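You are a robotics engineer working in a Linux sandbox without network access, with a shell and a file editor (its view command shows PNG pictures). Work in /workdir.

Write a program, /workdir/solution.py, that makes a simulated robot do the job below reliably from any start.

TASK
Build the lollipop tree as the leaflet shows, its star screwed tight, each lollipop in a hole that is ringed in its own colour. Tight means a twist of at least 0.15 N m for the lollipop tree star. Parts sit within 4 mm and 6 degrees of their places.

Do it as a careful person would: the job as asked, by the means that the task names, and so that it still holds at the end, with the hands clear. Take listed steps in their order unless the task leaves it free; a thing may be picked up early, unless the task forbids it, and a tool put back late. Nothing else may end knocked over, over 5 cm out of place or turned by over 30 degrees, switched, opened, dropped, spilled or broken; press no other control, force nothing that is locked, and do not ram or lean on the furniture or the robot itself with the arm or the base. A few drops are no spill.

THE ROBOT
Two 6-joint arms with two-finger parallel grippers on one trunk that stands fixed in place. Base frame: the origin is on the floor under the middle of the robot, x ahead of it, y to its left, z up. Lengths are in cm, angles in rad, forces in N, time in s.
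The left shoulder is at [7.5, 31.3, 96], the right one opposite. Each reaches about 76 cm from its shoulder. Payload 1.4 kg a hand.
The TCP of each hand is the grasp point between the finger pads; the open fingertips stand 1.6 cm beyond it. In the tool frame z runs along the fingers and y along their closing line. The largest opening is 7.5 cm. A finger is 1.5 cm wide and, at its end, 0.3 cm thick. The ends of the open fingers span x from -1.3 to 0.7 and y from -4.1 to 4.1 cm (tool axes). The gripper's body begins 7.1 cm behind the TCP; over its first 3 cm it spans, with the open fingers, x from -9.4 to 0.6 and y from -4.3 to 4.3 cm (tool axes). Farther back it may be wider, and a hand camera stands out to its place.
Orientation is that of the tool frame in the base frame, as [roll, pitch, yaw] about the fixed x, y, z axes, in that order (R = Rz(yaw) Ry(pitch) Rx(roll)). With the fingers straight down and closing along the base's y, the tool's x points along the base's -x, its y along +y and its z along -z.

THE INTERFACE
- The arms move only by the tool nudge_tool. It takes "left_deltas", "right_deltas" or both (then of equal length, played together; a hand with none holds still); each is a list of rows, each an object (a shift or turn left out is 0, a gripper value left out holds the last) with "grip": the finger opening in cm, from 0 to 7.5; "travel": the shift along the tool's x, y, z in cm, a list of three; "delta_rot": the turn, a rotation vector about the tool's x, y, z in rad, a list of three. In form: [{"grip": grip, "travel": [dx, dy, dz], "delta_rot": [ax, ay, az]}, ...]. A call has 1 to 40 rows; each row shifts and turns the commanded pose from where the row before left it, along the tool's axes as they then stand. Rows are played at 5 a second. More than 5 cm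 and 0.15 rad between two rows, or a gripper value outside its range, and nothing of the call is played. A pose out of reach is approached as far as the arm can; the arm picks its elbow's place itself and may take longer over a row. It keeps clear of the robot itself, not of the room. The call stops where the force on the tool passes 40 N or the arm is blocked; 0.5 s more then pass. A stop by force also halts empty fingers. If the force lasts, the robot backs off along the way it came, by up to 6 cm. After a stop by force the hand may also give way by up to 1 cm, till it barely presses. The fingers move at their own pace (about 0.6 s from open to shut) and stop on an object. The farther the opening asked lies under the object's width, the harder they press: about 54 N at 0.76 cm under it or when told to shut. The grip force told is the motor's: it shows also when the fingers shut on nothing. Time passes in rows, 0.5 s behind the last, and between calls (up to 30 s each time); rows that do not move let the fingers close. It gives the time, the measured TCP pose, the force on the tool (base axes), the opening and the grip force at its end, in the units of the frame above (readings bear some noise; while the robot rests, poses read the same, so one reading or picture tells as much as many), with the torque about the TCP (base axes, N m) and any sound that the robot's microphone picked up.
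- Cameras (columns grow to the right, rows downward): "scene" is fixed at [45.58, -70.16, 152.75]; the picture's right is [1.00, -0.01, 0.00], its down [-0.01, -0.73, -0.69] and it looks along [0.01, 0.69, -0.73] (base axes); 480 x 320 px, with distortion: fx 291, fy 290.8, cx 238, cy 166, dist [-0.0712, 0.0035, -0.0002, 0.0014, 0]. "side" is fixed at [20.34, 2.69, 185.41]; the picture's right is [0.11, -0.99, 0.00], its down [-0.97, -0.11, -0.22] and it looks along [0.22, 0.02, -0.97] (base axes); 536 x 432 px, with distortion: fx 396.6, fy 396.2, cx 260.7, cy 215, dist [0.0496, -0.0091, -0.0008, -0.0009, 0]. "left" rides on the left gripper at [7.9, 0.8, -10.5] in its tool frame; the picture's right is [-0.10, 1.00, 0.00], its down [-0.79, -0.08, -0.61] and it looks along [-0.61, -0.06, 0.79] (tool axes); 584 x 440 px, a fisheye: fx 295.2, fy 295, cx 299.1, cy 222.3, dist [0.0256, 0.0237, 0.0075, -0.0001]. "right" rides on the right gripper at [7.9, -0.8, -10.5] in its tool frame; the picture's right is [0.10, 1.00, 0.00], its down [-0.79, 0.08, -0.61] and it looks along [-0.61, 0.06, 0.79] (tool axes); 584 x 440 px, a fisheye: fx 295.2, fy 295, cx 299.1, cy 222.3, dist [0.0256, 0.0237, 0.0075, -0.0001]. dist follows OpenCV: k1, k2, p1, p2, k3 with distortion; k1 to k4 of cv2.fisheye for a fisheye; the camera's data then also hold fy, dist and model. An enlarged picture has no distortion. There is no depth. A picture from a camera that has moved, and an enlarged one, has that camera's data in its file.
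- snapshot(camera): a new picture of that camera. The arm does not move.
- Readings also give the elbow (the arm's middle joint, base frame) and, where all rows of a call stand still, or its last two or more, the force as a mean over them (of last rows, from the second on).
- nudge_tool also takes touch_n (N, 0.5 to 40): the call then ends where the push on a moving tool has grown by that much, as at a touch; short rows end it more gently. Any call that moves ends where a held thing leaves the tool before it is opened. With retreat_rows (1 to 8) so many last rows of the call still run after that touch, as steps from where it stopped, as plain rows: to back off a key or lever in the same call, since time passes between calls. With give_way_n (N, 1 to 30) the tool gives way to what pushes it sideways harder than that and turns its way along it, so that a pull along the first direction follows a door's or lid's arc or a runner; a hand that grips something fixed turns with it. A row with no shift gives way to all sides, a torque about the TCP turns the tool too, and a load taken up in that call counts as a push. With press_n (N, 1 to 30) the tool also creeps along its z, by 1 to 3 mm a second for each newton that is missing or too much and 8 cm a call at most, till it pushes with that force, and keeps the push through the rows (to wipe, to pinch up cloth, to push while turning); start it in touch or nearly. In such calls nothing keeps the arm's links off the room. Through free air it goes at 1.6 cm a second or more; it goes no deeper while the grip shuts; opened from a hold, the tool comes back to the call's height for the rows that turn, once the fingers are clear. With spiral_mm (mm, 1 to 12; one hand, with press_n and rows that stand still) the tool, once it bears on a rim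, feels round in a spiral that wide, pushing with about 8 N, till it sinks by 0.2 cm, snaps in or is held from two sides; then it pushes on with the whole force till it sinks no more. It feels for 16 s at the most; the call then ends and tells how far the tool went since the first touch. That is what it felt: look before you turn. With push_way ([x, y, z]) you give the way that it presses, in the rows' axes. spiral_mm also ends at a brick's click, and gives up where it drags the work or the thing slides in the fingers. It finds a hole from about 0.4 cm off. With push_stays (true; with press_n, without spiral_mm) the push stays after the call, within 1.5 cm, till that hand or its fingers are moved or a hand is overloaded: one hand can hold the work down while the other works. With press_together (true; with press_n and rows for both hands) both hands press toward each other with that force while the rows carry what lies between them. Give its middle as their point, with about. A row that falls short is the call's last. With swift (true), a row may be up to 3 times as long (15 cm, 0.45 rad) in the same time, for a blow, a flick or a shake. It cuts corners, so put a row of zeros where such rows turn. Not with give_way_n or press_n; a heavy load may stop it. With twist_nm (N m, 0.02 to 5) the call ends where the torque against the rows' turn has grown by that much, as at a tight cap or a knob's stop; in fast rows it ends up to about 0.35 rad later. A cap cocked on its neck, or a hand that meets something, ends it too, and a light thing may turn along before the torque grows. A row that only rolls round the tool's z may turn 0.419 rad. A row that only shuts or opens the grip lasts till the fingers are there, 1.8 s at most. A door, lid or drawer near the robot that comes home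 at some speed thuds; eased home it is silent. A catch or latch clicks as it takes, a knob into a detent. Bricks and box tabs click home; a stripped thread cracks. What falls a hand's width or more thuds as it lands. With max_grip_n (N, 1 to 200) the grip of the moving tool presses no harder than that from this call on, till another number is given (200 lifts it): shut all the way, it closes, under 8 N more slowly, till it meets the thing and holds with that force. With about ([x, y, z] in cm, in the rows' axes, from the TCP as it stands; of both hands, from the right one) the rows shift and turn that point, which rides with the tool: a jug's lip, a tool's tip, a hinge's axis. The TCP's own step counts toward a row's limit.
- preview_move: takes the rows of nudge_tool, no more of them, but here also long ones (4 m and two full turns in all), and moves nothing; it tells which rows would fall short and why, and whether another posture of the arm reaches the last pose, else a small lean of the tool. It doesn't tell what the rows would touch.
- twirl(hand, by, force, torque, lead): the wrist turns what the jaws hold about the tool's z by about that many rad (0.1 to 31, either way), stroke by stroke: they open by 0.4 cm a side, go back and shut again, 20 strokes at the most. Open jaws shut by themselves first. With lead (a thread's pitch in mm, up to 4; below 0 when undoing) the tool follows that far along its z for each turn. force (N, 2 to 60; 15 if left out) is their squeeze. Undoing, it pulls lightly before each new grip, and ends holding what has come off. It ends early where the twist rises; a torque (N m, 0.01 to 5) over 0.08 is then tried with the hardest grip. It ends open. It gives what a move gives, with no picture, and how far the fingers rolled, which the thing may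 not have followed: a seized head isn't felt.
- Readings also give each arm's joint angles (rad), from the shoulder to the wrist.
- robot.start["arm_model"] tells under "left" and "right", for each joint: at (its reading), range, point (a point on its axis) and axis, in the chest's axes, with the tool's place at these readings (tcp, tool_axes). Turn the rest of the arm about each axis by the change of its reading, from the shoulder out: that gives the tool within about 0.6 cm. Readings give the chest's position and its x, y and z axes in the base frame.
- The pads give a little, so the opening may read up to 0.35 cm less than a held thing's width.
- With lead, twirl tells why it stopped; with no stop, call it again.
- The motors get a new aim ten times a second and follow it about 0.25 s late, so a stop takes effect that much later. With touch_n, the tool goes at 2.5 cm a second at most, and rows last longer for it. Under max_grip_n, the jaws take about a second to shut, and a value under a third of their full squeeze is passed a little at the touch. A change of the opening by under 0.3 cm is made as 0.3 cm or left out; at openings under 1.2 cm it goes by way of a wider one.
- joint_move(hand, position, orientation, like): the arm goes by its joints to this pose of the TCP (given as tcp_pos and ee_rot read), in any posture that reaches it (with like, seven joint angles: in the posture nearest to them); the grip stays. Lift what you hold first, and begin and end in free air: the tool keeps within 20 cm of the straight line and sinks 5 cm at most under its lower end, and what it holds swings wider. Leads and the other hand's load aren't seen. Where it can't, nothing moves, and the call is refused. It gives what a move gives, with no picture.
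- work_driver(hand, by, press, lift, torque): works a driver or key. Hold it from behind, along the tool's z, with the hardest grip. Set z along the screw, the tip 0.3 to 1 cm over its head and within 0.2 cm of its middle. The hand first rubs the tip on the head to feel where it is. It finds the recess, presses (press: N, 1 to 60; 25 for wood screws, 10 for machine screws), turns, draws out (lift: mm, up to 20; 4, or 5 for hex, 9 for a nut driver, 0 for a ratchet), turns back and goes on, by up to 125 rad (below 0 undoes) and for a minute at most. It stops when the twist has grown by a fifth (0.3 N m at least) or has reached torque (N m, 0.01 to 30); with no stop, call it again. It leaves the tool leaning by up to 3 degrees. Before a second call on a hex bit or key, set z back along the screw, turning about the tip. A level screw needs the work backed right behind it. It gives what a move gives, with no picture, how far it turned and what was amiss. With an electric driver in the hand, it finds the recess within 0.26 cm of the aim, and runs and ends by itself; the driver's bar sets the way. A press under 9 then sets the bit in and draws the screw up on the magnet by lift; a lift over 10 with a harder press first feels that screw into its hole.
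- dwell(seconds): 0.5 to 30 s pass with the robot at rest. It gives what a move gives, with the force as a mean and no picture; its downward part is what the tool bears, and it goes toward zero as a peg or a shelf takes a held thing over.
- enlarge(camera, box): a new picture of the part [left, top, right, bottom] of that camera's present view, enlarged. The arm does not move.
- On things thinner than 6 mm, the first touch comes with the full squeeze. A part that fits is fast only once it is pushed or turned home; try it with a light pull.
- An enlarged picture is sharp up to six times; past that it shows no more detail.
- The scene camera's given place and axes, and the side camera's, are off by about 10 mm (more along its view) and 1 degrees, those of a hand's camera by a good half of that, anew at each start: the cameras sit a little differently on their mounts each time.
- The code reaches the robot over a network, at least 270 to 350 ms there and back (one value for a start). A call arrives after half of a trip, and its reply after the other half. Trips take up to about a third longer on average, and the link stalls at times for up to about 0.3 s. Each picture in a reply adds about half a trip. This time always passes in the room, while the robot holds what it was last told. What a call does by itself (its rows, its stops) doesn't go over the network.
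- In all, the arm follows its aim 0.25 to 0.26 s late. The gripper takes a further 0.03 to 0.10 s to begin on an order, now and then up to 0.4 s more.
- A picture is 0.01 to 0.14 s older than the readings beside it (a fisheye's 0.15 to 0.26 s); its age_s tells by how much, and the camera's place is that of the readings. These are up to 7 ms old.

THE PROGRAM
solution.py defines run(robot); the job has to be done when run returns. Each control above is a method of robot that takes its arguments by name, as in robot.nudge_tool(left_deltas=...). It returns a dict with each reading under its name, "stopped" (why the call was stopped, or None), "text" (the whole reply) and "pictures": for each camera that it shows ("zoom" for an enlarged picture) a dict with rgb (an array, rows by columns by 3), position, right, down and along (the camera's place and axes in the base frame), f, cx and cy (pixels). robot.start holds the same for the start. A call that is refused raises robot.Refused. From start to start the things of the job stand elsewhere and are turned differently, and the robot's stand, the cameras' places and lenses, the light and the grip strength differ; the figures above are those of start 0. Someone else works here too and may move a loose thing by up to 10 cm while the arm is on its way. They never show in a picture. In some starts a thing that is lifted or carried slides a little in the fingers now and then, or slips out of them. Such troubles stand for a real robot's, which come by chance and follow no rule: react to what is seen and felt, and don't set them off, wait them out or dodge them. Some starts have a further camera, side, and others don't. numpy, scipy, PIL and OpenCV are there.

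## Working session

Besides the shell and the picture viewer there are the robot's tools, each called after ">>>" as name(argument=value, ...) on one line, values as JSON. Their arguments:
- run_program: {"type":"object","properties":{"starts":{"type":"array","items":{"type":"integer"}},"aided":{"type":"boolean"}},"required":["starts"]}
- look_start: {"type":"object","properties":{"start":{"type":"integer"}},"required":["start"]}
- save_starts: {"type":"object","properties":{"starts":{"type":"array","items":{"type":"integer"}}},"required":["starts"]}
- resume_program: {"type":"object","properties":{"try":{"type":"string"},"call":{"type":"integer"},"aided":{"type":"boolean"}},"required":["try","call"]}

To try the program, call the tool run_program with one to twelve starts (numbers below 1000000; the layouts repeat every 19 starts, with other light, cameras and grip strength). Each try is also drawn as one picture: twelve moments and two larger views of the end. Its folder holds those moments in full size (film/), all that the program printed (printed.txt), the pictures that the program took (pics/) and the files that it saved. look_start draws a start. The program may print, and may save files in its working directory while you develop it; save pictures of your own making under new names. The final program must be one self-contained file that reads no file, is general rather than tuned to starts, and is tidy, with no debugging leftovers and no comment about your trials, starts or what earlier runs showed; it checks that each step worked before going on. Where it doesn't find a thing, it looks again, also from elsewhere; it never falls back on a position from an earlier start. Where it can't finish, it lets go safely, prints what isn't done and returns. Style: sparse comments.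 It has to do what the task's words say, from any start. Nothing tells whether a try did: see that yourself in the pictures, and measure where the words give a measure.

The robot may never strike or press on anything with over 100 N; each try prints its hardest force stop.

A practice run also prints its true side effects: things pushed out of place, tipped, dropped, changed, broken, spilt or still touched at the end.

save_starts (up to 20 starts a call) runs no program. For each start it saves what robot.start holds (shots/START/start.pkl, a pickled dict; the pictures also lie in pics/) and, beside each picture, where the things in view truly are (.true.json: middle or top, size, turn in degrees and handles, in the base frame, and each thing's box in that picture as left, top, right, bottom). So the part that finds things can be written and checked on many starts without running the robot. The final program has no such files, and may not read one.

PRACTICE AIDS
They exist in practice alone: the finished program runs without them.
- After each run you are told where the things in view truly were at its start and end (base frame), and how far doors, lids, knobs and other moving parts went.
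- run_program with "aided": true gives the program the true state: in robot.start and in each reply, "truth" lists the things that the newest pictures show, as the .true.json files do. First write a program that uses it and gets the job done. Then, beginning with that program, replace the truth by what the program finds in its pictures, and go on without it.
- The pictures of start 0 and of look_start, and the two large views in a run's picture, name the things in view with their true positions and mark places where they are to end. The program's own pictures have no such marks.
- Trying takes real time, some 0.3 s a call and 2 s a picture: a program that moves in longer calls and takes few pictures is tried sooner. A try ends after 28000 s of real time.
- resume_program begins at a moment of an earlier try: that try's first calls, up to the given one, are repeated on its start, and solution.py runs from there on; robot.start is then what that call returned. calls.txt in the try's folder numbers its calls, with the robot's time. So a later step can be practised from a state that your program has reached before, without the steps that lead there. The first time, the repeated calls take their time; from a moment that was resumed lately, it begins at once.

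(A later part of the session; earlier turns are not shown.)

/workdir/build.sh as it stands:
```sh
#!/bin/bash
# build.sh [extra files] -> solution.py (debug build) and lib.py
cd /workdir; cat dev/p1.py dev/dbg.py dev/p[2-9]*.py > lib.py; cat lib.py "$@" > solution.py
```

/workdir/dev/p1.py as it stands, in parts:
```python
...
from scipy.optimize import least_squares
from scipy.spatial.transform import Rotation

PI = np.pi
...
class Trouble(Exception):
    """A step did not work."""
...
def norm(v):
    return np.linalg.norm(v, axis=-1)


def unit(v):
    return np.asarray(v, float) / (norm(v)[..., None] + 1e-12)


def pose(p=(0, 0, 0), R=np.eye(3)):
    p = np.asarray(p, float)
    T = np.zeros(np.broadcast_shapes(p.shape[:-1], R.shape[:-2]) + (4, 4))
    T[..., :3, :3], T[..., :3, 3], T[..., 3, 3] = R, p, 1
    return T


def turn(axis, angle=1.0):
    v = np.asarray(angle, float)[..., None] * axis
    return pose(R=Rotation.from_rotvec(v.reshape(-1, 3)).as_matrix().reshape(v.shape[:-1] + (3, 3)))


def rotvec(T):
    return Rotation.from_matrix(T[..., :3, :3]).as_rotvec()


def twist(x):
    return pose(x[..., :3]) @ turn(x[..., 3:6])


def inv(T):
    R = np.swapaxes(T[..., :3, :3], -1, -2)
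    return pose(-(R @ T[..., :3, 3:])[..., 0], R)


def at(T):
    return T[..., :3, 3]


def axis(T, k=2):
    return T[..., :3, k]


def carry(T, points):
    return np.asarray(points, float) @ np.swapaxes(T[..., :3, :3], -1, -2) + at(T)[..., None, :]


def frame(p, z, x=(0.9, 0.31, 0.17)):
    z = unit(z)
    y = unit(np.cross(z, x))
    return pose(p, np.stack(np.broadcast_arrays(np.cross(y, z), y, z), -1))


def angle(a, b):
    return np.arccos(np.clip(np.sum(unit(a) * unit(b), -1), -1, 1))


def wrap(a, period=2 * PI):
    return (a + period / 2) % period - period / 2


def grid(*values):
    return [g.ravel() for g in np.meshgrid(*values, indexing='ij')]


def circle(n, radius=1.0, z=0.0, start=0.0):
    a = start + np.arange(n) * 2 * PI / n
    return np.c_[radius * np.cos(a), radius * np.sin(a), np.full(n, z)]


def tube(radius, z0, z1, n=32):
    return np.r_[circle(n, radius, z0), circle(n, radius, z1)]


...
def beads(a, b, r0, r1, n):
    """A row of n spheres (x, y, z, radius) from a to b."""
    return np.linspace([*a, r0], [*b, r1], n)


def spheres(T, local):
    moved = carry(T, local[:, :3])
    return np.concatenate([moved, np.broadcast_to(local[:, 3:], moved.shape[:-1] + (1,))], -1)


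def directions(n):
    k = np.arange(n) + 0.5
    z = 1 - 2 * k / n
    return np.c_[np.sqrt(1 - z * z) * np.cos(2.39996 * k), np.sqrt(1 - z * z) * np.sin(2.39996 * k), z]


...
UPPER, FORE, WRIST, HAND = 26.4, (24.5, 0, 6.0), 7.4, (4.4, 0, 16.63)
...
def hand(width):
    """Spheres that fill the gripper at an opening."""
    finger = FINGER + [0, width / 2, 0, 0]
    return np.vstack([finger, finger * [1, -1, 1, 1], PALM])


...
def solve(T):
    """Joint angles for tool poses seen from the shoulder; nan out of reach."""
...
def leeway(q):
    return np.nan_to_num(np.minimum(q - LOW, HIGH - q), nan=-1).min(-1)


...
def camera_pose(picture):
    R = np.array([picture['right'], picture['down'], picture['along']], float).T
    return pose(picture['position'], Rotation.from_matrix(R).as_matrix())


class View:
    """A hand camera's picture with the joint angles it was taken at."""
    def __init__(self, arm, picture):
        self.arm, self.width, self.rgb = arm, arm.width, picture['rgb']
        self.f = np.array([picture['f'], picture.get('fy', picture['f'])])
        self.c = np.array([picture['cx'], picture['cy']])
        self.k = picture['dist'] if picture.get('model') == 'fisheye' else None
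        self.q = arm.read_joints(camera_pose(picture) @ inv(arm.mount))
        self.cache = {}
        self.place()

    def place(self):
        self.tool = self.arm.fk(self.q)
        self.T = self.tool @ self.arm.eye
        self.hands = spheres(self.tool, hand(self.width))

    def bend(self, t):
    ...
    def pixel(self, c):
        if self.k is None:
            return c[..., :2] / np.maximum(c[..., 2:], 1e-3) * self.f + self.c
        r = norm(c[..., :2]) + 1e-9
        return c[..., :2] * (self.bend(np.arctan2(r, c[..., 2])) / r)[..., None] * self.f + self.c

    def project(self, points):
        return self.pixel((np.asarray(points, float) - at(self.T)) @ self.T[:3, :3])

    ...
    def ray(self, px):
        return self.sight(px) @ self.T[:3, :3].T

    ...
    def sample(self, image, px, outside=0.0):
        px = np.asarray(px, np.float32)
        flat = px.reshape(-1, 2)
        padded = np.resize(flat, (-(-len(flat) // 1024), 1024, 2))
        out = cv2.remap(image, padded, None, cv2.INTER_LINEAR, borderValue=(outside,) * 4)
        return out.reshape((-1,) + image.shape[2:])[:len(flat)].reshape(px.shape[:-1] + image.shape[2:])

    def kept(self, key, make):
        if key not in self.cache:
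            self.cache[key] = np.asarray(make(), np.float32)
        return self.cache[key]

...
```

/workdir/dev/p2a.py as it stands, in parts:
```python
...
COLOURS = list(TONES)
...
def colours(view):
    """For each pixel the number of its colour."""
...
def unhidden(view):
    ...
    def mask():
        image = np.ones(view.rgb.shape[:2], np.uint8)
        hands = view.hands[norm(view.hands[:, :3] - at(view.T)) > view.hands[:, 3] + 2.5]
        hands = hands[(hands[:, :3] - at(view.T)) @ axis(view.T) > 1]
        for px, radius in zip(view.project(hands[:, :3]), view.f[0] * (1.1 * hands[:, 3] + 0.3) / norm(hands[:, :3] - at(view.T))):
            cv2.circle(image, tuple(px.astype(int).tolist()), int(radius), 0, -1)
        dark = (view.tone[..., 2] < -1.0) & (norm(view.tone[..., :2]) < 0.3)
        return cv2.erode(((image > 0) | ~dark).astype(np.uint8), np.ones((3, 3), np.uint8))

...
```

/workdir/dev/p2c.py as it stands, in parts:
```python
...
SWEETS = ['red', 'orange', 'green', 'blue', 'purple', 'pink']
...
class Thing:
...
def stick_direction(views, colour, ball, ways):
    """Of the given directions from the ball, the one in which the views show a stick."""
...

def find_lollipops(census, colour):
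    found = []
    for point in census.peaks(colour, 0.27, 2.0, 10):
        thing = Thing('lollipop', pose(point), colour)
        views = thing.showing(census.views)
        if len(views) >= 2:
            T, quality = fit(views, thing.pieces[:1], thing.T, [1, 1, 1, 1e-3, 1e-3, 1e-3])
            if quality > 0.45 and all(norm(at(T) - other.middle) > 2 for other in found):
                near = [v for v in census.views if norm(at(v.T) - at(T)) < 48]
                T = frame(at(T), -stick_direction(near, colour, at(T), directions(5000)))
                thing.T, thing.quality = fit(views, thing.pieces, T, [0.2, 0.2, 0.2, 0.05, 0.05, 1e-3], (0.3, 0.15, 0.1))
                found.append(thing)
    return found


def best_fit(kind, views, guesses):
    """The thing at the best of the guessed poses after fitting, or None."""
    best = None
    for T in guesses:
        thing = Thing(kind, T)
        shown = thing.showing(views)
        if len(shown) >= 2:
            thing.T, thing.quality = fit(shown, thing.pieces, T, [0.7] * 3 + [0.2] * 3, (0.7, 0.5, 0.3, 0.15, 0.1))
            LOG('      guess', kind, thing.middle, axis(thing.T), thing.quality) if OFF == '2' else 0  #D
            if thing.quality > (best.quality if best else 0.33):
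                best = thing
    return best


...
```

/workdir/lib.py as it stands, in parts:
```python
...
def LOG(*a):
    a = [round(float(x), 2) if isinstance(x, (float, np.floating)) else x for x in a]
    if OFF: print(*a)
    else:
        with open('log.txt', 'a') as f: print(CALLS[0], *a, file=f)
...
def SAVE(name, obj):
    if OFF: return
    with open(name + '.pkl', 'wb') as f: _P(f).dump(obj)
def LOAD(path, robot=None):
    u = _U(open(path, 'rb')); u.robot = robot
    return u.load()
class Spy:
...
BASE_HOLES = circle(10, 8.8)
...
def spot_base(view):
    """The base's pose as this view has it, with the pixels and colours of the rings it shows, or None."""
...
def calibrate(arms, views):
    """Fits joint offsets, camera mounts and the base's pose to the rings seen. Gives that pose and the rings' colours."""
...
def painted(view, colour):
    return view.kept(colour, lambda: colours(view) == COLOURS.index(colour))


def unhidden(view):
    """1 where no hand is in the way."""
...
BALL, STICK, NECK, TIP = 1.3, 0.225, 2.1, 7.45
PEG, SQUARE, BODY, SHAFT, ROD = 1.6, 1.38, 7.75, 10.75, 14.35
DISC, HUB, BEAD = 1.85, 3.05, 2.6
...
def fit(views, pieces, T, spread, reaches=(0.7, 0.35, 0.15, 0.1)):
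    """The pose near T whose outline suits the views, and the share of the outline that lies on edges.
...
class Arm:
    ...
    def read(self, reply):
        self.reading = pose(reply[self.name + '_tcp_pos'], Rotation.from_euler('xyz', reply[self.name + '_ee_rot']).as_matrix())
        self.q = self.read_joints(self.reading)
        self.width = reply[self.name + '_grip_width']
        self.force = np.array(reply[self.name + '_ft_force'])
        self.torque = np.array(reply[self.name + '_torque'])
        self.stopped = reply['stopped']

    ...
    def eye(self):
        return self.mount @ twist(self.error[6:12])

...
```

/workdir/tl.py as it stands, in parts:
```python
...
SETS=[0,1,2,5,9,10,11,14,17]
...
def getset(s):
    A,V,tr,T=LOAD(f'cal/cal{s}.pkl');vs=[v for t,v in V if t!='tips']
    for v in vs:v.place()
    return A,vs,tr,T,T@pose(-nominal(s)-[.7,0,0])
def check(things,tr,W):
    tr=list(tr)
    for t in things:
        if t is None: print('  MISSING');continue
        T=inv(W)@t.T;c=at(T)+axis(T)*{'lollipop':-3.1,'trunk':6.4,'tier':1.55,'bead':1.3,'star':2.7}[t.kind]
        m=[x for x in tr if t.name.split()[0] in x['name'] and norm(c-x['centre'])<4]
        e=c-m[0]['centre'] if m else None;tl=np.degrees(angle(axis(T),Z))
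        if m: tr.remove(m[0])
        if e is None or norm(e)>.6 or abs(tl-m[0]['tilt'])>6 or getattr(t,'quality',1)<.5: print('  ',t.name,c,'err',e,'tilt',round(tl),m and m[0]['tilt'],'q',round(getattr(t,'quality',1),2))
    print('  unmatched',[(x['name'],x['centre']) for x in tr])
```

```bash
cd /workdir; python - <<'E'
s=open('dev/p2c.py').read()
a=s.index('def find_lollipops');b=s.index('def best_fit')
s=s[:a]+'''def round_spots(view, colour):
    """Where balls of a colour would be that look like the round spots of this view."""
    def search():
        mask = ndimage.binary_fill_holes(cv2.morphologyEx(painted(view, colour), cv2.MORPH_CLOSE, np.ones((3, 3))) > 0)
        depth = cv2.distanceTransform(mask.astype(np.uint8), cv2.DIST_L2, cv2.DIST_MASK_PRECISE)
        peaks = np.argwhere((depth > 4) & (depth == cv2.dilate(depth, np.ones((11, 11)))))[:, ::-1]
        spots = []
        for px in peaks:
            E = frame(at(view.T), view.ray(px))
            cone = np.linspace(0.5, 1.7, 31) * depth[px[1], px[0]] / view.f[0]
            rays = unit(circle(24)[:, None] * cone[:, None] + Z)
            line = view.project(carry(E, rays))
            inside = view.sample(mask.astype(np.float32), line) > 0.5
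            end = inside.argmin(1)
            good = ~inside.all(1) & (end > 0) & (view.sample(unhidden(view), line[np.arange(24), (end + 4).clip(0, 30)]) > 0.5)
            rim, weight = rays[np.arange(24), end], good * 1.0
            for _ in range(6):
                m = np.linalg.lstsq(rim * weight[:, None], weight, rcond=None)[0]
                radius = np.arccos(1 / max(norm(m), 1 + 1e-6))
                off = angle(rim, m) / radius - 1
                weight = good / (1 + (off / 0.05) ** 2)
            centre = carry(E, [unit(m) * BALL / np.sin(radius)])[0]
            if (good & (np.abs(off) < 0.08)).sum() >= 13 and all(angle(centre - at(E), s - at(E)) > radius for s in spots):
                spots.append(centre)
        return carry(inv(view.T), np.reshape(spots, (-1, 3)))

    return carry(view.T, view.kept('spots ' + colour, search))


def find_balls(views, colour):
    """Centres of balls that at least two views agree on, each with those views."""
    spots = [(v, p) for v in views for p in round_spots(v, colour) if norm(p - at(v.T)) < 60]
    if not spots:
        return []
    centres, eyes = np.array([p for _, p in spots]), np.array([at(v.T) for v, _ in spots])
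    rays, far = unit(centres - eyes), norm(centres - eyes)[:, None, None]
    lengthwise = rays[:, :, None] * rays[:, None]
    trust = (np.eye(3) - lengthwise) / (0.1 + 0.004 * far) ** 2 + lengthwise / (0.002 * far ** 2 + 0.02 * far) ** 2
    blend = lambda w: np.linalg.solve(np.tensordot(w, trust, 1), np.tensordot(w, trust @ centres[..., None], 1))[..., 0]
    free, found = np.ones(len(spots), bool), []
    i, j = np.triu_indices(len(spots))
    guesses = blend(np.eye(len(spots))[i] + np.eye(len(spots))[j])
    off = guesses[:, None] - centres
    misfit = np.einsum('gsi,sij,gsj->gs', off, trust, off)
    while True:
        gain = np.maximum(10 - misfit, 0) * free
        members = gain[np.argmax(gain.sum(1))] > 0
        if gain.sum(1).max() < 13:
            return found
        found.append((blend(members * 1.0), [spots[k][0] for k in np.flatnonzero(members)]))
        free &= ~members


def find_lollipops(views, colour, inside):
    found = []
    for ball, shown in find_balls(views, colour):
        if inside(ball) and all(norm(ball - other.middle) > 2 for other in found):
            near = [v for v in views if norm(at(v.T) - ball) < 48]
            thing = Thing('lollipop', frame(ball, -stick_direction(near, colour, ball, directions(5000))), colour)
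            shown = sorted(shown, key=lambda v: norm(at(v.T) - ball))[:5]
            thing.T, thing.quality = fit(shown, thing.pieces, thing.T, [0.3, 0.3, 0.3, 0.05, 0.05, 1e-3], (0.3, 0.15, 0.1))
            thing.n = len(shown)  #D
            found.append(thing)
    return found


'''+s[b:]
open('dev/p2c.py','w').write(s)
E
./build.sh; sed -i "s/round(getattr(t,'quality',1),2))/round(getattr(t,'quality',1),2),getattr(t,'n',''))/; s/getattr(t,'quality',1)<.5/getattr(t,'quality',1)<.35/; s/>6 or/>8 or/; s/norm(e)>.6/norm(e)>.8/" tl.py; cat > t.py <<'E'
exec(open('tl.py').read())
for s in SETS:
    A,vs,tr,B,W=getset(s);t0=time.time();z=B[2,3]-3.2
    L=[t for c in SWEETS for t in find_lollipops(vs,c,lambda p:z-3<p[2]<z+12)]
    print(s,len(L),round(time.time()-t0));check(L,[x for x in tr if 'ball' in x['name']],W)
E
python t.py
```

```text
0 28 17
   red lollipop [40.36  5.1  77.1 ] err None tilt 90 [] q 0.12 5
   red lollipop [62.17 28.91 75.48] err [0.07 0.11 0.08] tilt 77 74 q 0.32 5
   red lollipop [57.41 -0.75 76.82] err None tilt 97 [] q 0.1 5
   orange lollipop [40.03  4.4  77.16] err None tilt 92 [] q 0.13 5
   orange lollipop [53.89 -5.49 76.51] err None tilt 99 [] q 0.17 4
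   green lollipop [43.41  9.25 76.89] err None tilt 89 [] q 0.11 5
   green lollipop [54.6  -5.12 76.85] err None tilt 88 [] q 0.11 5
   blue lollipop [49.3  -7.1  76.97] err None tilt 89 [] q 0.13 5
   blue lollipop [48.8  11.01 77.05] err None tilt 92 [] q 0.11 5
   purple lollipop [40.14 -0.52 77.14] err None tilt 91 [] q 0.14 5
   purple lollipop [57.59  4.6  76.74] err None tilt 92 [] q 0.11 5
   pink lollipop [ 49.72 -22.5   78.96] err None tilt 4 [] q 0.41 5
   pink lollipop [35.83 32.54 77.61] err None tilt 110 [] q 0.15 5
   pink lollipop [33.5  31.76 77.45] err None tilt 106 [] q 0.12 5
   pink lollipop [35.83 34.05 77.4 ] err None tilt 107 [] q 0.13 5
   pink lollipop [33.17 34.49 76.3 ] err None tilt 85 [] q 0.11 5
  unmatched []
1 28 12
   red lollipop [69.99 18.21 73.93] err [ 0.49  0.71 -0.97] tilt 67 81 q 0.66 5
   red lollipop [35.16 10.34 77.11] err None tilt 91 [] q 0.14 5
   red lollipop [52.18  3.89 76.82] err None tilt 98 [] q 0.15 4
   orange lollipop [ 51.42 -17.51  79.01] err [-0.18 -0.11 -0.29] tilt 4 2 q 0.29 5
   orange lollipop [35.02  9.57 76.97] err None tilt 97 [] q 0.16 5
   green lollipop [ 52.8  -27.02  80.87] err [1.2  2.38 1.57] tilt 66 2 q 0.25 5
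   green lollipop [38.3  14.29 77.02] err None tilt 93 [] q 0.14 5
   green lollipop [49.44 -0.15 76.84] err None tilt 92 [] q 0.14 5
   blue lollipop [44.3  -2.08 76.91] err None tilt 90 [] q 0.15 5
   blue lollipop [43.29 16.2  76.97] err None tilt 93 [] q 0.14 5
   purple lollipop [35.18  4.47 77.15] err None tilt 89 [] q 0.11 5
   purple lollipop [52.52  9.35 76.83] err None tilt 91 [] q 0.12 5
   pink lollipop [ 46.26 -32.46  76.14] err None tilt 90 [] q 0.83 5
   pink lollipop [34.45 37.29 77.26] err None tilt 109 [] q 0.17 5
   pink lollipop [31.77 36.66 76.94] err None tilt 99 [] q 0.13 5
   pink lollipop [35.15 10.1  77.21] err None tilt 90 [] q 0.08 5
   pink lollipop [35.1  44.52 76.03] err None tilt 76 [] q 0.32 5
   pink lollipop [31.43 39.24 76.5 ] err None tilt 88 [] q 0.12 3
  unmatched []
2 26 15
   red lollipop [45.28 -0.03 76.79] err None tilt 88 [] q 0.08 5
   orange lollipop [56.95 19.22 76.15] err [0.25 0.12 0.05] tilt 93 88 q 0.28 5
   orange lollipop [48.77  4.52 76.7 ] err None tilt 92 [] q 0.17 5
   green lollipop [48.36  4.33 77.04] err None tilt 89 [] q 0.1 5
   green lollipop [ 59.44 -10.22  76.87] err None tilt 89 [] q 0.11 5
   blue lollipop [61.33 21.73 78.93] err [-0.27  0.33 -0.37] tilt 6 2 q 0.31 5
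   blue lollipop [ 54.19 -12.1   76.95] err None tilt 92 [] q 0.15 5
   blue lollipop [53.32  6.1  76.78] err None tilt 95 [] q 0.19 4
   purple lollipop [45.1  -5.5  76.47] err None tilt 89 [] q 0.15 5
   purple lollipop [62.64 -0.34 76.75] err None tilt 88 [] q 0.17 3
   pink lollipop [ 54.75 -27.75  79.45] err None tilt 3 [] q 0.41 5
   pink lollipop [43.9  35.82 77.32] err None tilt 107 [] q 0.15 5
   pink lollipop [41.67 34.45 76.23] err None tilt 88 [] q 0.13 5
   pink lollipop [44.95 34.72 77.43] err None tilt 111 [] q 0.18 5
   pink lollipop [43.78 32.45 77.36] err None tilt 109 [] q 0.13 4
  unmatched []
5 29 13
   red lollipop [65.97 27.33 72.97] err [ 2.17  0.63 -2.33] tilt 39 90 q 0.29 5
   red lollipop [35.21 10.14 76.74] err None tilt 88 [] q 0.15 5
   red lollipop [52.26  3.77 77.11] err None tilt 96 [] q 0.12 5
   orange lollipop [44.59 31.36 79.31] err [ 0.19 -0.04  0.01] tilt 6 2 q 0.23 5
   orange lollipop [34.97  9.56 76.6 ] err None tilt 90 [] q 0.14 5
   orange lollipop [48.73 -0.57 76.8 ] err None tilt 96 [] q 0.18 4
   green lollipop [38.41 14.3  77.12] err None tilt 92 [] q 0.11 5
   green lollipop [49.54 -0.11 77.13] err None tilt 89 [] q 0.13 5
   blue lollipop [44.26 -2.06 76.88] err None tilt 91 [] q 0.13 5
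   blue lollipop [43.2  16.08 76.98] err None tilt 93 [] q 0.16 5
   purple lollipop [35.16  4.46 77.14] err None tilt 91 [] q 0.1 5
   purple lollipop [52.62  9.65 76.78] err None tilt 91 [] q 0.15 5
   pink lollipop [ 44.59 -17.73  79.26] err None tilt 3 [] q 0.44 5
   pink lollipop [32.84 41.42 77.61] err None tilt 107 [] q 0.15 5
   pink lollipop [33.83 42.94 76.46] err None tilt 88 [] q 0.13 4
   pink lollipop [30.67 43.41 76.55] err None tilt 88 [] q 0.11 4
   pink lollipop [33.17 44.71 77.7 ] err None tilt 108 [] q 0.09 4
   pink lollipop [34.92 10.31 76.6 ] err None tilt 99 [] q 0.09 2
  unmatched []
9 29 13
   red lollipop [35.42  5.   76.97] err None tilt 87 [] q 0.13 5
   red lollipop [53.18  0.66 78.18] err None tilt 147 [] q 0.13 3
   orange lollipop [ 54.73 -22.32  82.89] err None tilt 102 [] q 0.16 5
   orange lollipop [35.2   4.47 77.13] err None tilt 87 [] q 0.16 5
   orange lollipop [51.97 -3.21 78.49] err None tilt 166 [] q 0.16 3
   green lollipop [38.05  9.31 76.78] err None tilt 88 [] q 0.12 5
   green lollipop [49.55 -5.05 77.13] err None tilt 92 [] q 0.13 5
   blue lollipop [38.37 -5.13 77.19] err None tilt 92 [] q 0.13 5
   blue lollipop [43.71 11.05 76.85] err None tilt 91 [] q 0.12 5
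   purple lollipop [35.03 -0.63 76.82] err None tilt 88 [] q 0.13 5
   purple lollipop [52.6   4.48 76.95] err None tilt 93 [] q 0.12 5
   pink lollipop [ 51.5  -16.32  79.24] err [ 0.1   0.08 -0.06] tilt 1 2 q 0.35 5
   pink lollipop [ 38.05 -37.36  76.52] err None tilt 92 [] q 0.71 5
   pink lollipop [32.36 33.06 77.55] err None tilt 107 [] q 0.13 5
   pink lollipop [37.69 26.4  76.36] err None tilt 86 [] q 0.2 5
   pink lollipop [35.79 33.98 76.37] err None tilt 87 [] q 0.13 5
   pink lollipop [33.82 35.23 77.12] err None tilt 104 [] q 0.14 4
   pink lollipop [34.98  5.18 76.47] err None tilt 101 [] q 0.1 2
  unmatched [('orange ball lollipop', [51.6, -22.4, 79.3])]
10 27 13
   red lollipop [30.25  5.35 77.14] err None tilt 92 [] q 0.14 5
   red lollipop [48.44  1.   76.78] err None tilt 157 [] q 0.16 4
   orange lollipop [ 49.78 -22.26  83.25] err None tilt 106 [] q 0.23 5
   orange lollipop [30.    4.54 76.77] err None tilt 97 [] q 0.17 5
   orange lollipop [47.78 -3.84 76.52] err None tilt 155 [] q 0.13 4
   green lollipop [33.33  9.14 77.07] err None tilt 93 [] q 0.11 5
   green lollipop [44.58 -5.05 77.18] err None tilt 92 [] q 0.15 5
   blue lollipop [39.23 -6.95 77.03] err None tilt 88 [] q 0.12 5
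   blue lollipop [38.53 10.91 76.96] err None tilt 91 [] q 0.11 5
   purple lollipop [30.09 -0.44 77.25] err None tilt 89 [] q 0.15 5
   purple lollipop [47.66  4.4  76.81] err None tilt 92 [] q 0.16 5
   pink lollipop [ 47.78 -41.02  75.38] err None tilt 91 [] q 0.75 4
   pink lollipop [34.78 44.25 76.55] err None tilt 78 [] q 0.1 4
   pink lollipop [33.02 45.78 77.32] err None tilt 107 [] q 0.1 4
   pink lollipop [36.46 44.96 77.34] err None tilt 106 [] q 0.16 3
  unmatched [('orange ball lollipop', [46.6, -22.4, 79.3])]
11 28 14
   red lollipop [35.25  4.75 76.99] err None tilt 90 [] q 0.12 5
   red lollipop [52.46 -0.71 76.25] err None tilt 106 [] q 0.13 3
   orange lollipop [34.97  4.52 76.55] err None tilt 89 [] q 0.16 5
   green lollipop [38.34  9.27 76.87] err None tilt 91 [] q 0.09 5
   green lollipop [49.5  -5.08 76.86] err None tilt 90 [] q 0.11 5
   blue lollipop [46.52 26.97 76.08] err [-0.28  0.27  0.28] tilt 90 81 q 0.25 5
   blue lollipop [38.45 -5.26 77.03] err None tilt 92 [] q 0.11 5
   blue lollipop [43.62 11.15 77.11] err None tilt 93 [] q 0.14 5
   purple lollipop [35.   -0.74 76.92] err None tilt 91 [] q 0.12 5
   purple lollipop [52.7   4.45 76.54] err None tilt 91 [] q 0.13 5
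   pink lollipop [ 44.77 -22.67  79.25] err None tilt 5 [] q 0.38 5
   pink lollipop [27.81 34.28 77.25] err None tilt 106 [] q 0.14 4
   pink lollipop [29.42 37.71 77.36] err None tilt 109 [] q 0.17 4
   pink lollipop [29.45 34.83 77.61] err None tilt 110 [] q 0.11 4
   pink lollipop [26.39 36.23 77.85] err None tilt 108 [] q 0.1 3
   pink lollipop [34.87  5.14 76.6 ] err None tilt 102 [] q 0.13 2
  unmatched []
14 27 14
   red lollipop [40.27 10.37 77.06] err None tilt 87 [] q 0.11 5
   red lollipop [59.51  4.41 75.04] err None tilt 70 [] q 0.11 5
   orange lollipop [54.29 -0.4  75.91] err None tilt 108 [] q 0.17 4
   orange lollipop [40.15  9.48 76.57] err None tilt 91 [] q 0.14 5
   green lollipop [43.06 14.14 76.69] err None tilt 95 [] q 0.17 5
   green lollipop [54.6  -0.07 77.25] err None tilt 90 [] q 0.15 5
   blue lollipop [49.24 -1.92 76.9 ] err None tilt 91 [] q 0.12 5
   blue lollipop [48.24 16.07 76.86] err None tilt 96 [] q 0.17 5
   purple lollipop [40.13  4.45 76.32] err None tilt 88 [] q 0.15 5
   purple lollipop [57.69  9.42 76.74] err None tilt 98 [] q 0.16 5
   pink lollipop [ 49.25 -17.66  78.95] err None tilt 2 [] q 0.35 5
   pink lollipop [ 56.36 -11.4   78.93] err [-0.04  0.   -0.37] tilt 3 2 q 0.25 5
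   pink lollipop [40.08  9.99 77.05] err None tilt 91 [] q 0.09 4
   pink lollipop [33.29 44.17 77.06] err None tilt 110 [] q 0.14 4
   pink lollipop [34.46 46.   75.03] err None tilt 73 [] q 0.16 4
  unmatched []
17 29 14
   red lollipop [35.42 10.11 77.07] err None tilt 89 [] q 0.1 5
   red lollipop [52.4   4.21 76.98] err None tilt 96 [] q 0.13 4
   orange lollipop [ 54.44 -18.67  81.15] err [ 2.84 -1.27  1.85] tilt 77 2 q 0.33 5
   orange lollipop [38.9  14.64 77.1 ] err None tilt 91 [] q 0.14 5
   orange lollipop [54.1   1.16 77.36] err None tilt 104 [] q 0.1 4
   green lollipop [38.3  14.27 77.08] err None tilt 94 [] q 0.1 5
   green lollipop [ 56.06 -39.34  71.94] err [-3.24 -1.04 -0.56] tilt 33 32 q 0.18 5
   green lollipop [49.64 -0.02 77.16] err None tilt 91 [] q 0.15 5
   blue lollipop [44.06 -1.85 76.84] err None tilt 89 [] q 0.11 5
   blue lollipop [43.16 16.16 76.96] err None tilt 93 [] q 0.13 5
   purple lollipop [35.07  4.65 76.87] err None tilt 88 [] q 0.1 5
   purple lollipop [52.56  9.6  76.93] err None tilt 92 [] q 0.16 4
   pink lollipop [ 44.18 -17.78  79.1 ] err None tilt 2 [] q 0.34 5
   pink lollipop [35.05 10.11 76.79] err None tilt 87 [] q 0.11 5
   pink lollipop [31.89 38.53 77.31] err None tilt 112 [] q 0.16 5
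   pink lollipop [37.17 42.68 76.63] err None tilt 84 [] q 0.27 4
   pink lollipop [29.4  37.94 77.34] err None tilt 103 [] q 0.12 3
   pink lollipop [52.14  4.   77.27] err None tilt 99 [] q 0.14 2
  unmatched []
```

```bash
cd /workdir; python - <<'E'
s=open('dev/p2c.py').read()
s=s.replace("""        found.append((blend(members * 1.0), [spots[k][0] for k in np.flatnonzero(members)]))
""","""        ball = blend(members * 1.0)
        if np.median(far[members, 0, 0] / norm(ball - eyes[members])) < 1.2:
            found.append((ball, [spots[k][0] for k in np.flatnonzero(members)]))
""")
a=s.index('def find_lollipops');b=s.index('def best_fit')
s=s[:a]+'''def lollipop_at(views, colour, ball, shown, ways):
    near = [v for v in views if norm(at(v.T) - ball) < 48]
    thing = Thing('lollipop', frame(ball, -stick_direction(near, colour, ball, ways)), colour)
    shown = sorted(shown, key=lambda v: norm(at(v.T) - ball))[:5]
    thing.T, thing.quality = fit(shown, thing.pieces, thing.T, [0.3, 0.3, 0.3, 0.05, 0.05, 1e-3], (0.3, 0.15, 0.1))
    return thing


'''+s[b:]
open('dev/p2c.py','w').write(s)
E
cat > dev/p3.py <<'E'


# ---------------------------------------------------------------- arms

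class Arm:
    def __init__(self, robot, name):
        self.robot, self.name = robot, name
        start = robot.start
        model = start['arm_model'][name]
        self.shoulder = np.array([*model['point'][0][:2], model['point'][1][2]]) + start['chest position']
        self.side = np.sign(self.shoulder[1])
        self.rest = np.array([0.35 * self.side, -0.45, 1.95, 1.2, 0, 0])
        self.error = np.zeros(15)
        self.white = np.full(3, 190.0)
        self.read(start)
        self.aim = self.q
        self.mount = inv(self.reading) @ camera_pose(start['pictures'][name])
        self.lens = View(self, start['pictures'][name])
        self.load, self.hold = None, None

    def read(self, reply):
        self.reading = pose(reply[self.name + '_tcp_pos'], Rotation.from_euler('xyz', reply[self.name + '_ee_rot']).as_matrix())
        self.q = self.read_joints(self.reading)
        self.width = reply[self.name + '_grip_width']
        self.force = np.array(reply[self.name + '_ft_force'])
        self.torque = np.array(reply[self.name + '_torque'])
        self.stopped = reply['stopped']

    def read_joints(self, T):
        return solve(pose(-self.shoulder) @ T)

    def links(self, q):
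        root = pose(self.shoulder + self.error[12:])
        return [root @ link for link in links(q + self.error[:6])]

    def fk(self, q):
        return self.links(q)[-1]

    def ik(self, T):
        return solve(pose(-self.shoulder - self.error[12:]) @ T) - self.error[:6]

    @property
    def T(self):
        return self.fk(self.q)

    @property
    def eye(self):
        return self.mount @ twist(self.error[6:12])

    def gripper(self, width):
        return np.vstack([hand(width), [*carry(self.eye, [-1.3 * Z])[0], 2.4]])

    def body(self, q, width=None, load=None):
        """Spheres that fill the arm from the elbow on, and whether the camera keeps clear of the arm itself."""
        upper, fore, wrist, yoke, tool = self.links(q)
        limb = np.concatenate([spheres(fore, beads((0, 0, 2), FORE, 5.5, 4.5, 6)), spheres(wrist, beads((0, 0, 0), (4, 0, 0), 4.5, 4, 2))], -2)
        gripper = spheres(tool, self.gripper(self.width if width is None else width))
        own = np.concatenate([limb, spheres(upper, beads((0, 0, 0), UPPER * Z, 6, 5, 5))], -2)
        clear = (norm(own[..., :3] - gripper[..., -1:, :3]) - own[..., 3]).min(-1) > 3
        parts = [limb, spheres(yoke, beads((-5, 0, 0), (-7.5, 0, 0), 4, 4, 2)), gripper]
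        return np.concatenate(parts + ([] if load is None else [spheres(tool, load)]), -2), clear

    def rows(self, start, end, pace):
        """Joint angles and rows that lead the commanded pose straight through joint space."""
        fine = np.linspace(start, end, 25)
        T = links(fine)[-1]
        step = inv(T[:-1]) @ T[1:]
        cost = np.max([norm(at(step)) / 4.5, norm(rotvec(step)) / 0.135, np.abs(np.diff(fine, axis=0)).max(1) / 0.2], 0)
        cost = np.r_[0, np.cumsum(cost + 1e-9)] / pace
        share = np.interp(np.linspace(0, cost[-1], int(cost[-1]) + 2), cost, np.linspace(0, 1, 25))
        q = start + share[:, None] * (end - start)
        T = links(q)[-1]
        return [(a, {'travel': at(s).tolist(), 'delta_rot': rotvec(s).tolist()}) for a, s in zip(q[1:], inv(T[:-1]) @ T[1:])]

    def play(self, path, pace=1.0, width=None, **options):
        """Follows a path of joint angles at a pace for each leg; False if the robot stopped on the way."""
        steps = [s for a, b, p in zip([self.aim, *path], path, np.broadcast_to(pace, len(path))) for s in self.rows(a, b, p)]
        if width is not None:
            steps[0][1]['grip'] = float(width)
        for k in range(0, len(steps), 40):
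            self.read(self.robot.nudge_tool(**{self.name + '_deltas': [row for _, row in steps[k:k + 40]]}, **options))
            self.aim = self.q if self.stopped else steps[k:k + 40][-1][0]
            if self.stopped:
                LOG('   stop', self.name, self.stopped[:110], at(self.T), self.force)  #D
                return False
        return True

    def grip(self, width, force=200):
        self.read(self.robot.nudge_tool(**{self.name + '_deltas': [{'grip': float(width)}]}, max_grip_n=force))
        return self.width

    def snapshot(self):
        return View(self, self.robot.snapshot(camera=self.name)['pictures'][self.name])

    def zoom(self, points, margin=1.0):
        """An enlarged picture that holds the points with a margin around them."""
        c = carry(inv(self.T @ self.eye), np.reshape(points, (-1, 3)))
        px = self.lens.pixel(c)
        size = np.array(self.lens.rgb.shape[1::-1])
        half = np.clip(np.ptp(px, axis=0).max() / 2 + margin * self.lens.f[0] / norm(c).min(), 45, size[1] / 2 - 1)
        middle = np.clip((px.min(0) + px.max(0)) / 2, half, size - half)
        box = np.r_[middle - half, middle + half].astype(int).tolist()
        return View(self, self.robot.enlarge(camera=self.name, box=box)['pictures']['zoom'])
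E
cat > dev/p4.py <<'E'


# ---------------------------------------------------------------- obstacles and paths

FAR = 3.0


class Solid:
    """A box or an upright cylinder with half sizes, grown by pad."""

    def __init__(self, T, half, pad=0.0, cylinder=False):
        self.T, self.half, self.pad, self.cylinder = T, np.array(half, float), pad, cylinder

    def moved(self, T):
        return Solid(T @ self.T, self.half, self.pad, self.cylinder)

    def distance(self, points):
        local = np.abs((points - at(self.T)) @ self.T[:3, :3])
        out = np.stack([norm(local[..., :2]), local[..., 2]], -1) - self.half[1:] if self.cylinder else local - self.half
        return norm(np.maximum(out, 0)) + np.minimum(out.max(-1), 0) - self.pad


def block(low, high):
    return Solid(pose(np.add(low, high) / 2), np.subtract(high, low) / 2)


def drum(radius, z0, z1):
    return Solid(pose((z0 + z1) / 2 * Z), (radius, radius, (z1 - z0) / 2), cylinder=True)


def post(z0, z1):
    return block((-SQUARE / 2, -SQUARE / 2, z0), (SQUARE / 2, SQUARE / 2, z1))


SOLIDS = {
    'lollipop': [Solid(pose(), (0, 0, 0), BALL), drum(STICK, -TIP, 0)],
    'trunk': [drum(1.5, 0, BODY), post(-PEG, SHAFT), drum(0.3, SHAFT, ROD)],
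    'tier': [drum(6, 0, DISC), drum(1.65, 0, HUB)],
    'bead': [drum(1.4, 0, BEAD)],
    'star': [drum(1.4, 0, 1.5), drum(2.25, -0.56, 0.56).moved(pose(3.26 * Z) @ turn(X, PI / 2))],
}
FILLING = {
    'lollipop': np.vstack([[0, 0, 0, BALL], beads((0, 0, -1.6), (0, 0, 0.25 - TIP), 0.35, 0.25, 11)]),
    'trunk': np.vstack([beads((0, 0, 1.2), (0, 0, BODY - 1.2), 1.6, 1.6, 6), beads((0, 0, -0.8), (0, 0, SHAFT - 0.8), 0.85, 0.85, 11),
                        beads((0, 0, SHAFT), (0, 0, ROD - 0.3), 0.35, 0.35, 6)]),
    'tier': np.vstack([np.c_[np.r_[circle(24, 5.1, 0.93), circle(12, 3.3, 0.93)], np.full(36, 1.0)], [0, 0, 1.5, 1.65]]),
    'bead': np.c_[tube(0.7, 0.7, BEAD - 0.7, 6), np.full(12, 0.75)],
    'star': np.vstack([np.c_[circle(6, 0.7, 0.75), np.full(6, 0.75)], [[0, 0, 3.26, 1.1]],
                       [[1.7 * np.sin(a), 0, 3.26 + 1.7 * np.cos(a), 0.65] for a in np.arange(5) * 2 * PI / 5]]),
}


def solids_of(thing, T=None):
    return [s.moved(thing.T if T is None else T) for s in SOLIDS[thing.kind]]


def gaps(balls, solids, others=None):
    """For each sphere, the gap to the nearest solid or other sphere, up to FAR."""
    flat = np.nan_to_num(balls.reshape(-1, 4))
    gap = np.full(len(flat), FAR)
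    low, high = (flat[:, :3] - flat[:, 3:] - FAR).T.copy(), (flat[:, :3] + flat[:, 3:] + FAR).T.copy()
    lowest, highest = low.min(1, initial=np.inf), high.max(1, initial=-np.inf)

    def near(a, b):
        if (a > highest).any() or (b < lowest).any():
            return []
        k = np.flatnonzero((low[2] < b[2]) & (low[1] < b[1]) & (high[1] > a[1]))
        return k[(low[0, k] < b[0]) & (high[0, k] > a[0]) & (high[2, k] > a[2])]

    for solid in solids:
        extent = np.abs(solid.T[:3, :3]) @ solid.half + solid.pad
        k = near(at(solid.T) - extent, at(solid.T) + extent)
        if len(k):
            gap[k] = np.minimum(gap[k], solid.distance(flat[k, :3]) - flat[k, 3])
    for group in [] if others is None else np.array_split(others, len(others) // 12 + 1):
        k = near((group[:, :3] - group[:, 3:]).min(0), (group[:, :3] + group[:, 3:]).max(0))
        if len(k):
            gap[k] = np.minimum(gap[k], (cdist(flat[k, :3], group[:, :3]) - group[:, 3]).min(1) - flat[k, 3])
    return gap.reshape(balls.shape[:-1])


class Room:
    """The two arms among the things and fixtures that are known."""

    def __init__(self, robot):
        self.arms = [Arm(robot, 'left'), Arm(robot, 'right')]
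        self.random = np.random.default_rng(0)
        level = self.arms[0].shoulder[2]
        self.stand = [block((-30, -46, level - 16), (18.5, 46, level - 6)), block((-12, -7, level - 6), (6, 7, level + 90))]
        self.fixtures, self.things = [], []

    def other(self, arm):
        return self.arms[arm is self.arms[0]]

    def solids(self, skip=()):
        return self.stand + self.fixtures + [s for t in self.things if not t.holder and t not in skip for s in solids_of(t)]

    def carried(self, arm):
        return spheres(inv(arm.hold), FILLING[arm.load.kind]) if arm.load else None

    def clearance(self, arm, q, width=None, skip=(), load='as held', alone=False):
        """The smallest gap around the arm at joint angles q; negative where they can't be taken."""
        q = np.asarray(q)
        gap = np.full(q.shape[:-1], -9.0)
        valid = leeway(q) > 0
        body, clear = arm.body(q[valid].reshape(-1, 6), width, self.carried(arm) if isinstance(load, str) else load)
        other = self.other(arm)
        others = None if alone else other.body(other.q, load=None if other.load in skip else self.carried(other))[0]
        gap[valid] = np.where(clear, gaps(body, self.solids(skip), others).min(-1), -1)
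        return gap

    def route(self, arm, goal, width=None, margin=1.5):
        """Joint angles that lead to the goal with room to spare, or None."""
        width = max(arm.width, width or 0)
        ends = np.array([arm.q, goal])
        tight = self.clearance(arm, ends, width) - 0.15
        marks = lambda q: carry(arm.fk(q), [[0, 0, 1], [9, 0, -11], [-9, 0, -7]])

        def free(a, b):
            a, b = np.broadcast_arrays(np.atleast_2d(a), np.atleast_2d(b))
            good = np.ones(len(a), bool)
            count = int(np.abs(b - a).max() / 0.035) + 3
            for offset in range(3):
                if good.any():
                    q = a[good] + (b - a)[good] * np.linspace(0, 1, count)[offset::3, None, None]
                    away = norm(marks(q)[..., None, :, :] - marks(ends)).max(-1)
                    good[good] = (self.clearance(arm, q, width) > np.minimum((tight + 0.15 * away).min(-1), margin)).all(0)
            return good

        if free(*ends)[0]:
            return [goal]
        length = lambda a, b: np.abs(b - a).max(-1) + 0.3 * norm(b - a)
        for scatter in (0.2, 0.4, 0.8):
            via = ends[0] + self.random.random((150, 1)) * (goal - ends[0]) + self.random.normal(0, scatter, (150, 6)) * [0.6, 0.6, 0.6, 1, 1, 1.5]
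            raised = [arm.ik(pose([dx, 0, dz]) @ arm.fk(q)) for q in ends for dx in (0, -6) for dz in (4, 9, 15)]
            via = np.vstack([via, *raised, arm.rest])
            via = via[(self.clearance(arm, via, width) > margin) & (leeway(via) > 0.03)]
            via = via[np.argsort(length(ends[0], via) + length(via, goal))][:60]
            first, last = [], []
            for batch in np.array_split(via, len(via) // 10 + 1) if len(via) else []:
                a, b = free(ends[0], batch), free(batch, goal)
                if (a & b).any():
                    return [batch[a & b][0], goal]
                first, last = first + list(batch[a]), last + list(batch[b])
            if first and last:
                pairs = np.array(sorted(itertools.product(first, last), key=lambda p: length(ends[0], p[0]) + length(*p) + length(p[1], goal))[:30])
                good = free(pairs[:, 0], pairs[:, 1])
                if good.any():
                    return [*pairs[good][0], goal]
        return None

    def go(self, arm, goal, width=None):
        for attempt in range(3):
            path = self.route(arm, goal, width)
            if path is None and attempt == 0:
                self.park(self.other(arm), strict=False)
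                continue
            if path is None:
                break
            ease = path[-1] + ([arm.q, *path][-2] - path[-1]) * min(0.5, 0.05 / (np.abs([arm.q, *path][-2] - path[-1]).max() + 1e-6))
            if arm.play([*path[:-1], ease, path[-1]], [1.0] * len(path) + [0.35], width):
                off = norm(at(arm.T) - at(arm.fk(arm.aim)))
                LOG('   go', arm.name, len(path), at(arm.T), 'off', off) if off > 0.5 else 0  #D
                arm.aim = arm.aim + (arm.q - arm.aim) * (1 if off > 1.2 else 0.2)
                if off < 2.5:
                    return
        raise Trouble(f'the {arm.name} arm finds no way')

    def park(self, arm, strict=True):
        if np.abs(arm.q - arm.rest).max() > 0.1:
            path = self.route(arm, arm.rest)
            if not (path and arm.play(path)) and strict:
                raise Trouble(f'the {arm.name} arm cannot withdraw')

    def lookouts(self, arm, targets, near, far, count=1500, width=7.5):
        """Joint angles from which the arm's camera looks down at one of the targets."""
        rays = unit(np.c_[self.random.uniform(-0.7, 1.3, count), self.random.uniform(-1.2, 1.2, count), -np.ones(count)])
        eyes = np.atleast_2d(targets)[np.arange(count) % len(np.atleast_2d(targets))] - rays * self.random.uniform(near, far, (count, 1))
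        q = arm.ik(frame(eyes, rays) @ turn(Z, self.random.uniform(-PI, PI, count)) @ turn(X, -0.33) @ inv(arm.eye))
        q = q[leeway(q) > 0.06]
        return q[self.clearance(arm, q, width) > 1.6]

    def look(self, arm):
        view = arm.snapshot()
        other = self.other(arm)
        view.others = other.body(other.q)[0]
        return view
E
cat > dev/p5.py <<'E'


# ---------------------------------------------------------------- getting to know the table

BASE_HEIGHT, MAT_HEIGHT = 2.3, 0.9


def top_view(views, points):
    """The colour number that most views show at each point; past the last colour where none sees it."""
    votes = np.zeros((len(COLOURS) + 1,) + points.shape[:-1], np.float32)
    for view in views:
        px = np.rint(view.project(points))
        weight = view.sample(unhidden(view), px) * np.maximum(-unit(points - at(view.T))[..., 2] - 0.4, 0)
        votes[(view.sample(colours(view), px).astype(int), *np.indices(points.shape[:-1]))] += weight
    votes[-1] = 0.01
    return ndimage.uniform_filter(votes, (1, 3, 3)).argmax(0)


def rectangles(mask, points, least):
    """Pose and half sizes of the rectangle around each large patch, the largest first."""
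    labels, count = ndimage.label(mask)
    area = norm(points[1, 0] - points[0, 0]) ** 2 * np.bincount(labels.ravel())[1:]
    for k in np.argsort(-area)[:(area >= least).sum()]:
        middle, size, degrees = cv2.minAreaRect(points[labels == k + 1][:, :2].astype(np.float32))
        yaw = wrap(np.radians(degrees), PI / 2)
        size = size if abs(wrap(np.radians(degrees) - yaw, PI)) < 0.1 else size[::-1]
        yield pose([*middle, points[0, 0, 2]]) @ turn(Z, yaw), np.array(size) / 2


class Table(Room):
    """Finds the base, the fixtures around it and the loose parts."""

    def survey(self):
        self.views = []
        level = self.arms[0].shoulder[2]
        self.fixtures = [block((18, -90, 0), (120, 90, level - 3.5))]
        for arm in self.arms:
            self.go(arm, arm.rest, 7.5)
        self.base = self.search_base(level - 19)
        x, y, z = at(self.base)
        self.fixtures = [block((18, -90, 0), (120, 90, z + 15.5)), block((x + 13, -90, 0), (120, 90, 170))]
        for arm in self.arms:
            self.circle_base(arm, 9)
            self.park(arm)
        self.base, self.ring_colours = calibrate(self.arms, self.views)
        self.mat = self.base[2, 3] - BASE_HEIGHT
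        self.table = self.mat - MAT_HEIGHT
        for arm in self.arms:
            xs, ys = grid(np.arange(21, 74, 4), y + arm.side * np.arange(8, 60, 4))
            self.cover(arm, np.c_[xs, ys, np.full(len(xs), self.mat + 2)], 8)
            self.park(arm)
        SAVE('survey', (self, getattr(self.arms[0].robot, 'start').get('truth')))  #D

    def search_base(self, level):
        for x, y in (45, 0), (45, 12), (45, -12), (56, 0), (34, 0), (45, 25), (45, -25):
            for arm in self.arms:
                q = self.lookouts(arm, [x, y, level], 34, 40)
                if len(q):
                    self.go(arm, q[np.argmax(-axis(arm.fk(q) @ arm.eye)[:, 2] - 0.2 * np.abs(q - arm.q).max(1))])
                    view = self.look(arm)
                    spot = spot_base(view)
                    if spot:
                        self.views.append(view)
                        return spot[0]
                self.park(arm)
        raise Trouble('the base is not in sight')

    def circle_base(self, arm, count):
        """Takes pictures of the base in postures that differ as much as they can."""
        self.park(self.other(arm))
        q = self.lookouts(arm, at(self.base), 24, 40, 5000)
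        rings = carry(inv(arm.fk(q) @ arm.eye), carry(self.base, BASE_HOLES))
        q = q[(arm.lens.sample(unhidden(arm.lens), arm.lens.pixel(rings)) > 0.5).sum(1) >= 9]
        traits, chosen = q * [2, 1, 1, 1, 1, 0.6], [0]
        while len(chosen) < min(count + 4, len(q)):
            chosen.append(np.argmax(norm(traits[:, None] - traits[chosen]).min(1)))
        todo, spare, good = list(q[chosen[:count]]), list(q[chosen[count:]]), 0
        while todo:
            self.go(arm, todo.pop(np.argmin(np.abs(np.array(todo) - arm.q).max(1))))
            self.views.append(self.look(arm))
            if spot_base(self.views[-1]):
                good += 1
            elif spare:
                todo.append(spare.pop(0))
        if good < 5:
            raise Trouble(f'the {arm.name} camera cannot make out the base')

    def cover(self, arm, points, count, known=None):
        """Takes pictures that show the points from directions in which they have not been seen."""
        known = self.views if known is None else known

        def worth(E):
            c = carry(inv(E), points)
            rays = unit(points - at(E)[..., None, :])
            shown = arm.lens.sample(unhidden(arm.lens), arm.lens.pixel(c)) * (c[..., 2] > 0.55 * norm(c))
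            return shown * np.clip((50 - norm(c)) / 20, 0, 1) * np.clip(-2.5 * rays[..., 2] - 1, 0, 1), rays

        q = self.lookouts(arm, self.random.permutation(points), 22, 36, 2500)[:400]
        gain, rays = worth(arm.fk(q) @ arm.eye)
        taken, counted = [], 0
        for _ in range(count if len(q) else 0):
            for view in (known + taken)[counted:]:
                had, ways = worth(view.T)
                gain = gain * (1 - had * (0.4 + 0.6 * np.exp(-(angle(rays, ways) / 0.4) ** 2)))
            counted = len(known + taken)
            self.go(arm, q[np.argmax(gain.sum(1) / (4 + np.abs(q - arm.q).max(1)))], 7.5)
            taken.append(self.look(arm))
        known += taken
        return taken
E
python - <<'E'
s=open('dev/p1.py').read()
s=s.replace("from scipy.spatial.transform","from scipy.spatial.distance import cdist\nfrom scipy.spatial.transform")
s=s.replace("        self.cache = {}\n","        self.cache, self.others = {}, np.zeros((0, 4))\n").replace("        self.hands = spheres(self.tool, hand(self.width))\n","")
s=s.replace("        padded = np.resize(flat, (-(-len(flat) // 1024), 1024, 2))","        padded = np.resize(flat, (len(flat) // 1024 + 1, 1024, 2))")
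open('dev/p1.py','w').write(s)
s=open('dev/p2a.py').read()
s=s.replace("        hands = view.hands[norm(view.hands[:, :3] - at(view.T)) > view.hands[:, 3] + 2.5]\n","        hands = np.r_[spheres(view.tool, hand(view.width)), view.others]\n        hands = hands[norm(hands[:, :3] - at(view.T)) > hands[:, 3] + 2.5]\n")
open('dev/p2a.py','w').write(s)
E
cat > dev/e3.py <<'E'
def run(robot):
    t=Table(Spy(robot));t.survey()
E
./build.sh dev/e3.py; cat > t.py <<'E'
exec(open('tl.py').read())
import pickle
# dry run with a kinematic stand-in; pictures come from the nearest recorded view
A,V,tr,B=LOAD('cal/cal14.pkl');G=LOAD('runs/013_start14/G.pkl')[1]
g=G[25];print('yoke x in tool',(inv(g[3][4])@g[3][3])[:3,0])
class Fake:
    def __init__(s):
        s.start=pickle.load(open('shots/14/start.pkl','rb'));s.st=dict(s.start);s.n=0;s.rows=0
    def nudge_tool(s,**k):
        for h in('left','right'):
            T=pose(s.st[h+'_tcp_pos'],Rotation.from_euler('xyz',s.st[h+'_ee_rot']).as_matrix())
            for r in k.get(h+'_deltas',[]):
                assert norm(r.get('travel',[0]))<5 and norm(r.get('delta_rot',[0]))<.15
                T=T@pose(r.get('travel',[0,0,0]))@turn(np.array(r.get('delta_rot',[0,0,0.])));s.rows+=1
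            s.st[h+'_tcp_pos']=at(T);s.st[h+'_ee_rot']=Rotation.from_matrix(T[:3,:3]).as_euler('xyz')
        return s.st
f=Fake();t=Table(f)
def look(a):
    v=View(a,f.start['pictures'][a.name]);v.q=a.q;v.place();print(a.name,at(v.T),axis(v.T),f.rows,round(time.time()-t0,1));return v
t.look=look;spot_base=lambda v:(B,0);calibrate=lambda *a:(B,0);t0=time.time()
t.survey()
E
python t.py | awk 'NR%2==1'
```

```text
yoke x in tool [ 0.33 -0.94  0.  ]
left [ 37.66  24.25 112.57] [ 0.37 -0.11 -0.92] 28 0.2
left [ 21.07  -7.23 103.42] [ 0.77  0.52 -0.37] 40 0.3
left [ 24.9   30.96 101.73] [ 0.62 -0.72 -0.32] 55 0.3
left [ 37.36  18.99 109.05] [ 0.4  -0.56 -0.73] 87 0.4
left [ 37.87  21.11 110.72] [-0.07 -0.47 -0.88] 105 0.5
right [ 39.75 -14.75 106.58] [ 0.27  0.81 -0.52] 143 0.7
right [ 43.81 -21.24 104.49] [-0.12  0.89 -0.45] 161 0.8
right [ 23.23   2.79 108.17] [ 0.81  0.22 -0.54] 191 0.8
right [ 36.14   6.88 113.86] [ 0.45 -0.23 -0.86] 205 0.9
left [ 42.04  43.91 108.23] [ 0.24  0.71 -0.66] 227 1.0
left [ 51.35  25.08 109.39] [ 0.06  0.69 -0.72] 252 1.1
left [ 42.04  43.91 108.23] [ 0.24  0.71 -0.66] 264 1.1
left [  7.2   48.17 105.42] [ 0.42  0.25 -0.87] 315 1.4
right [ 32.46 -28.1  108.42] [ 0.41 -0.52 -0.75] 353 1.6
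right [ 39.92 -44.19 109.85] [ 0.24 -0.42 -0.87] 369 1.6
right [ 48.63 -44.9  111.25] [-0.11  0.44 -0.89] 400 1.7
right [ 16.8  -20.62 109.59] [ 0.44 -0.33 -0.83] 427 1.8
```

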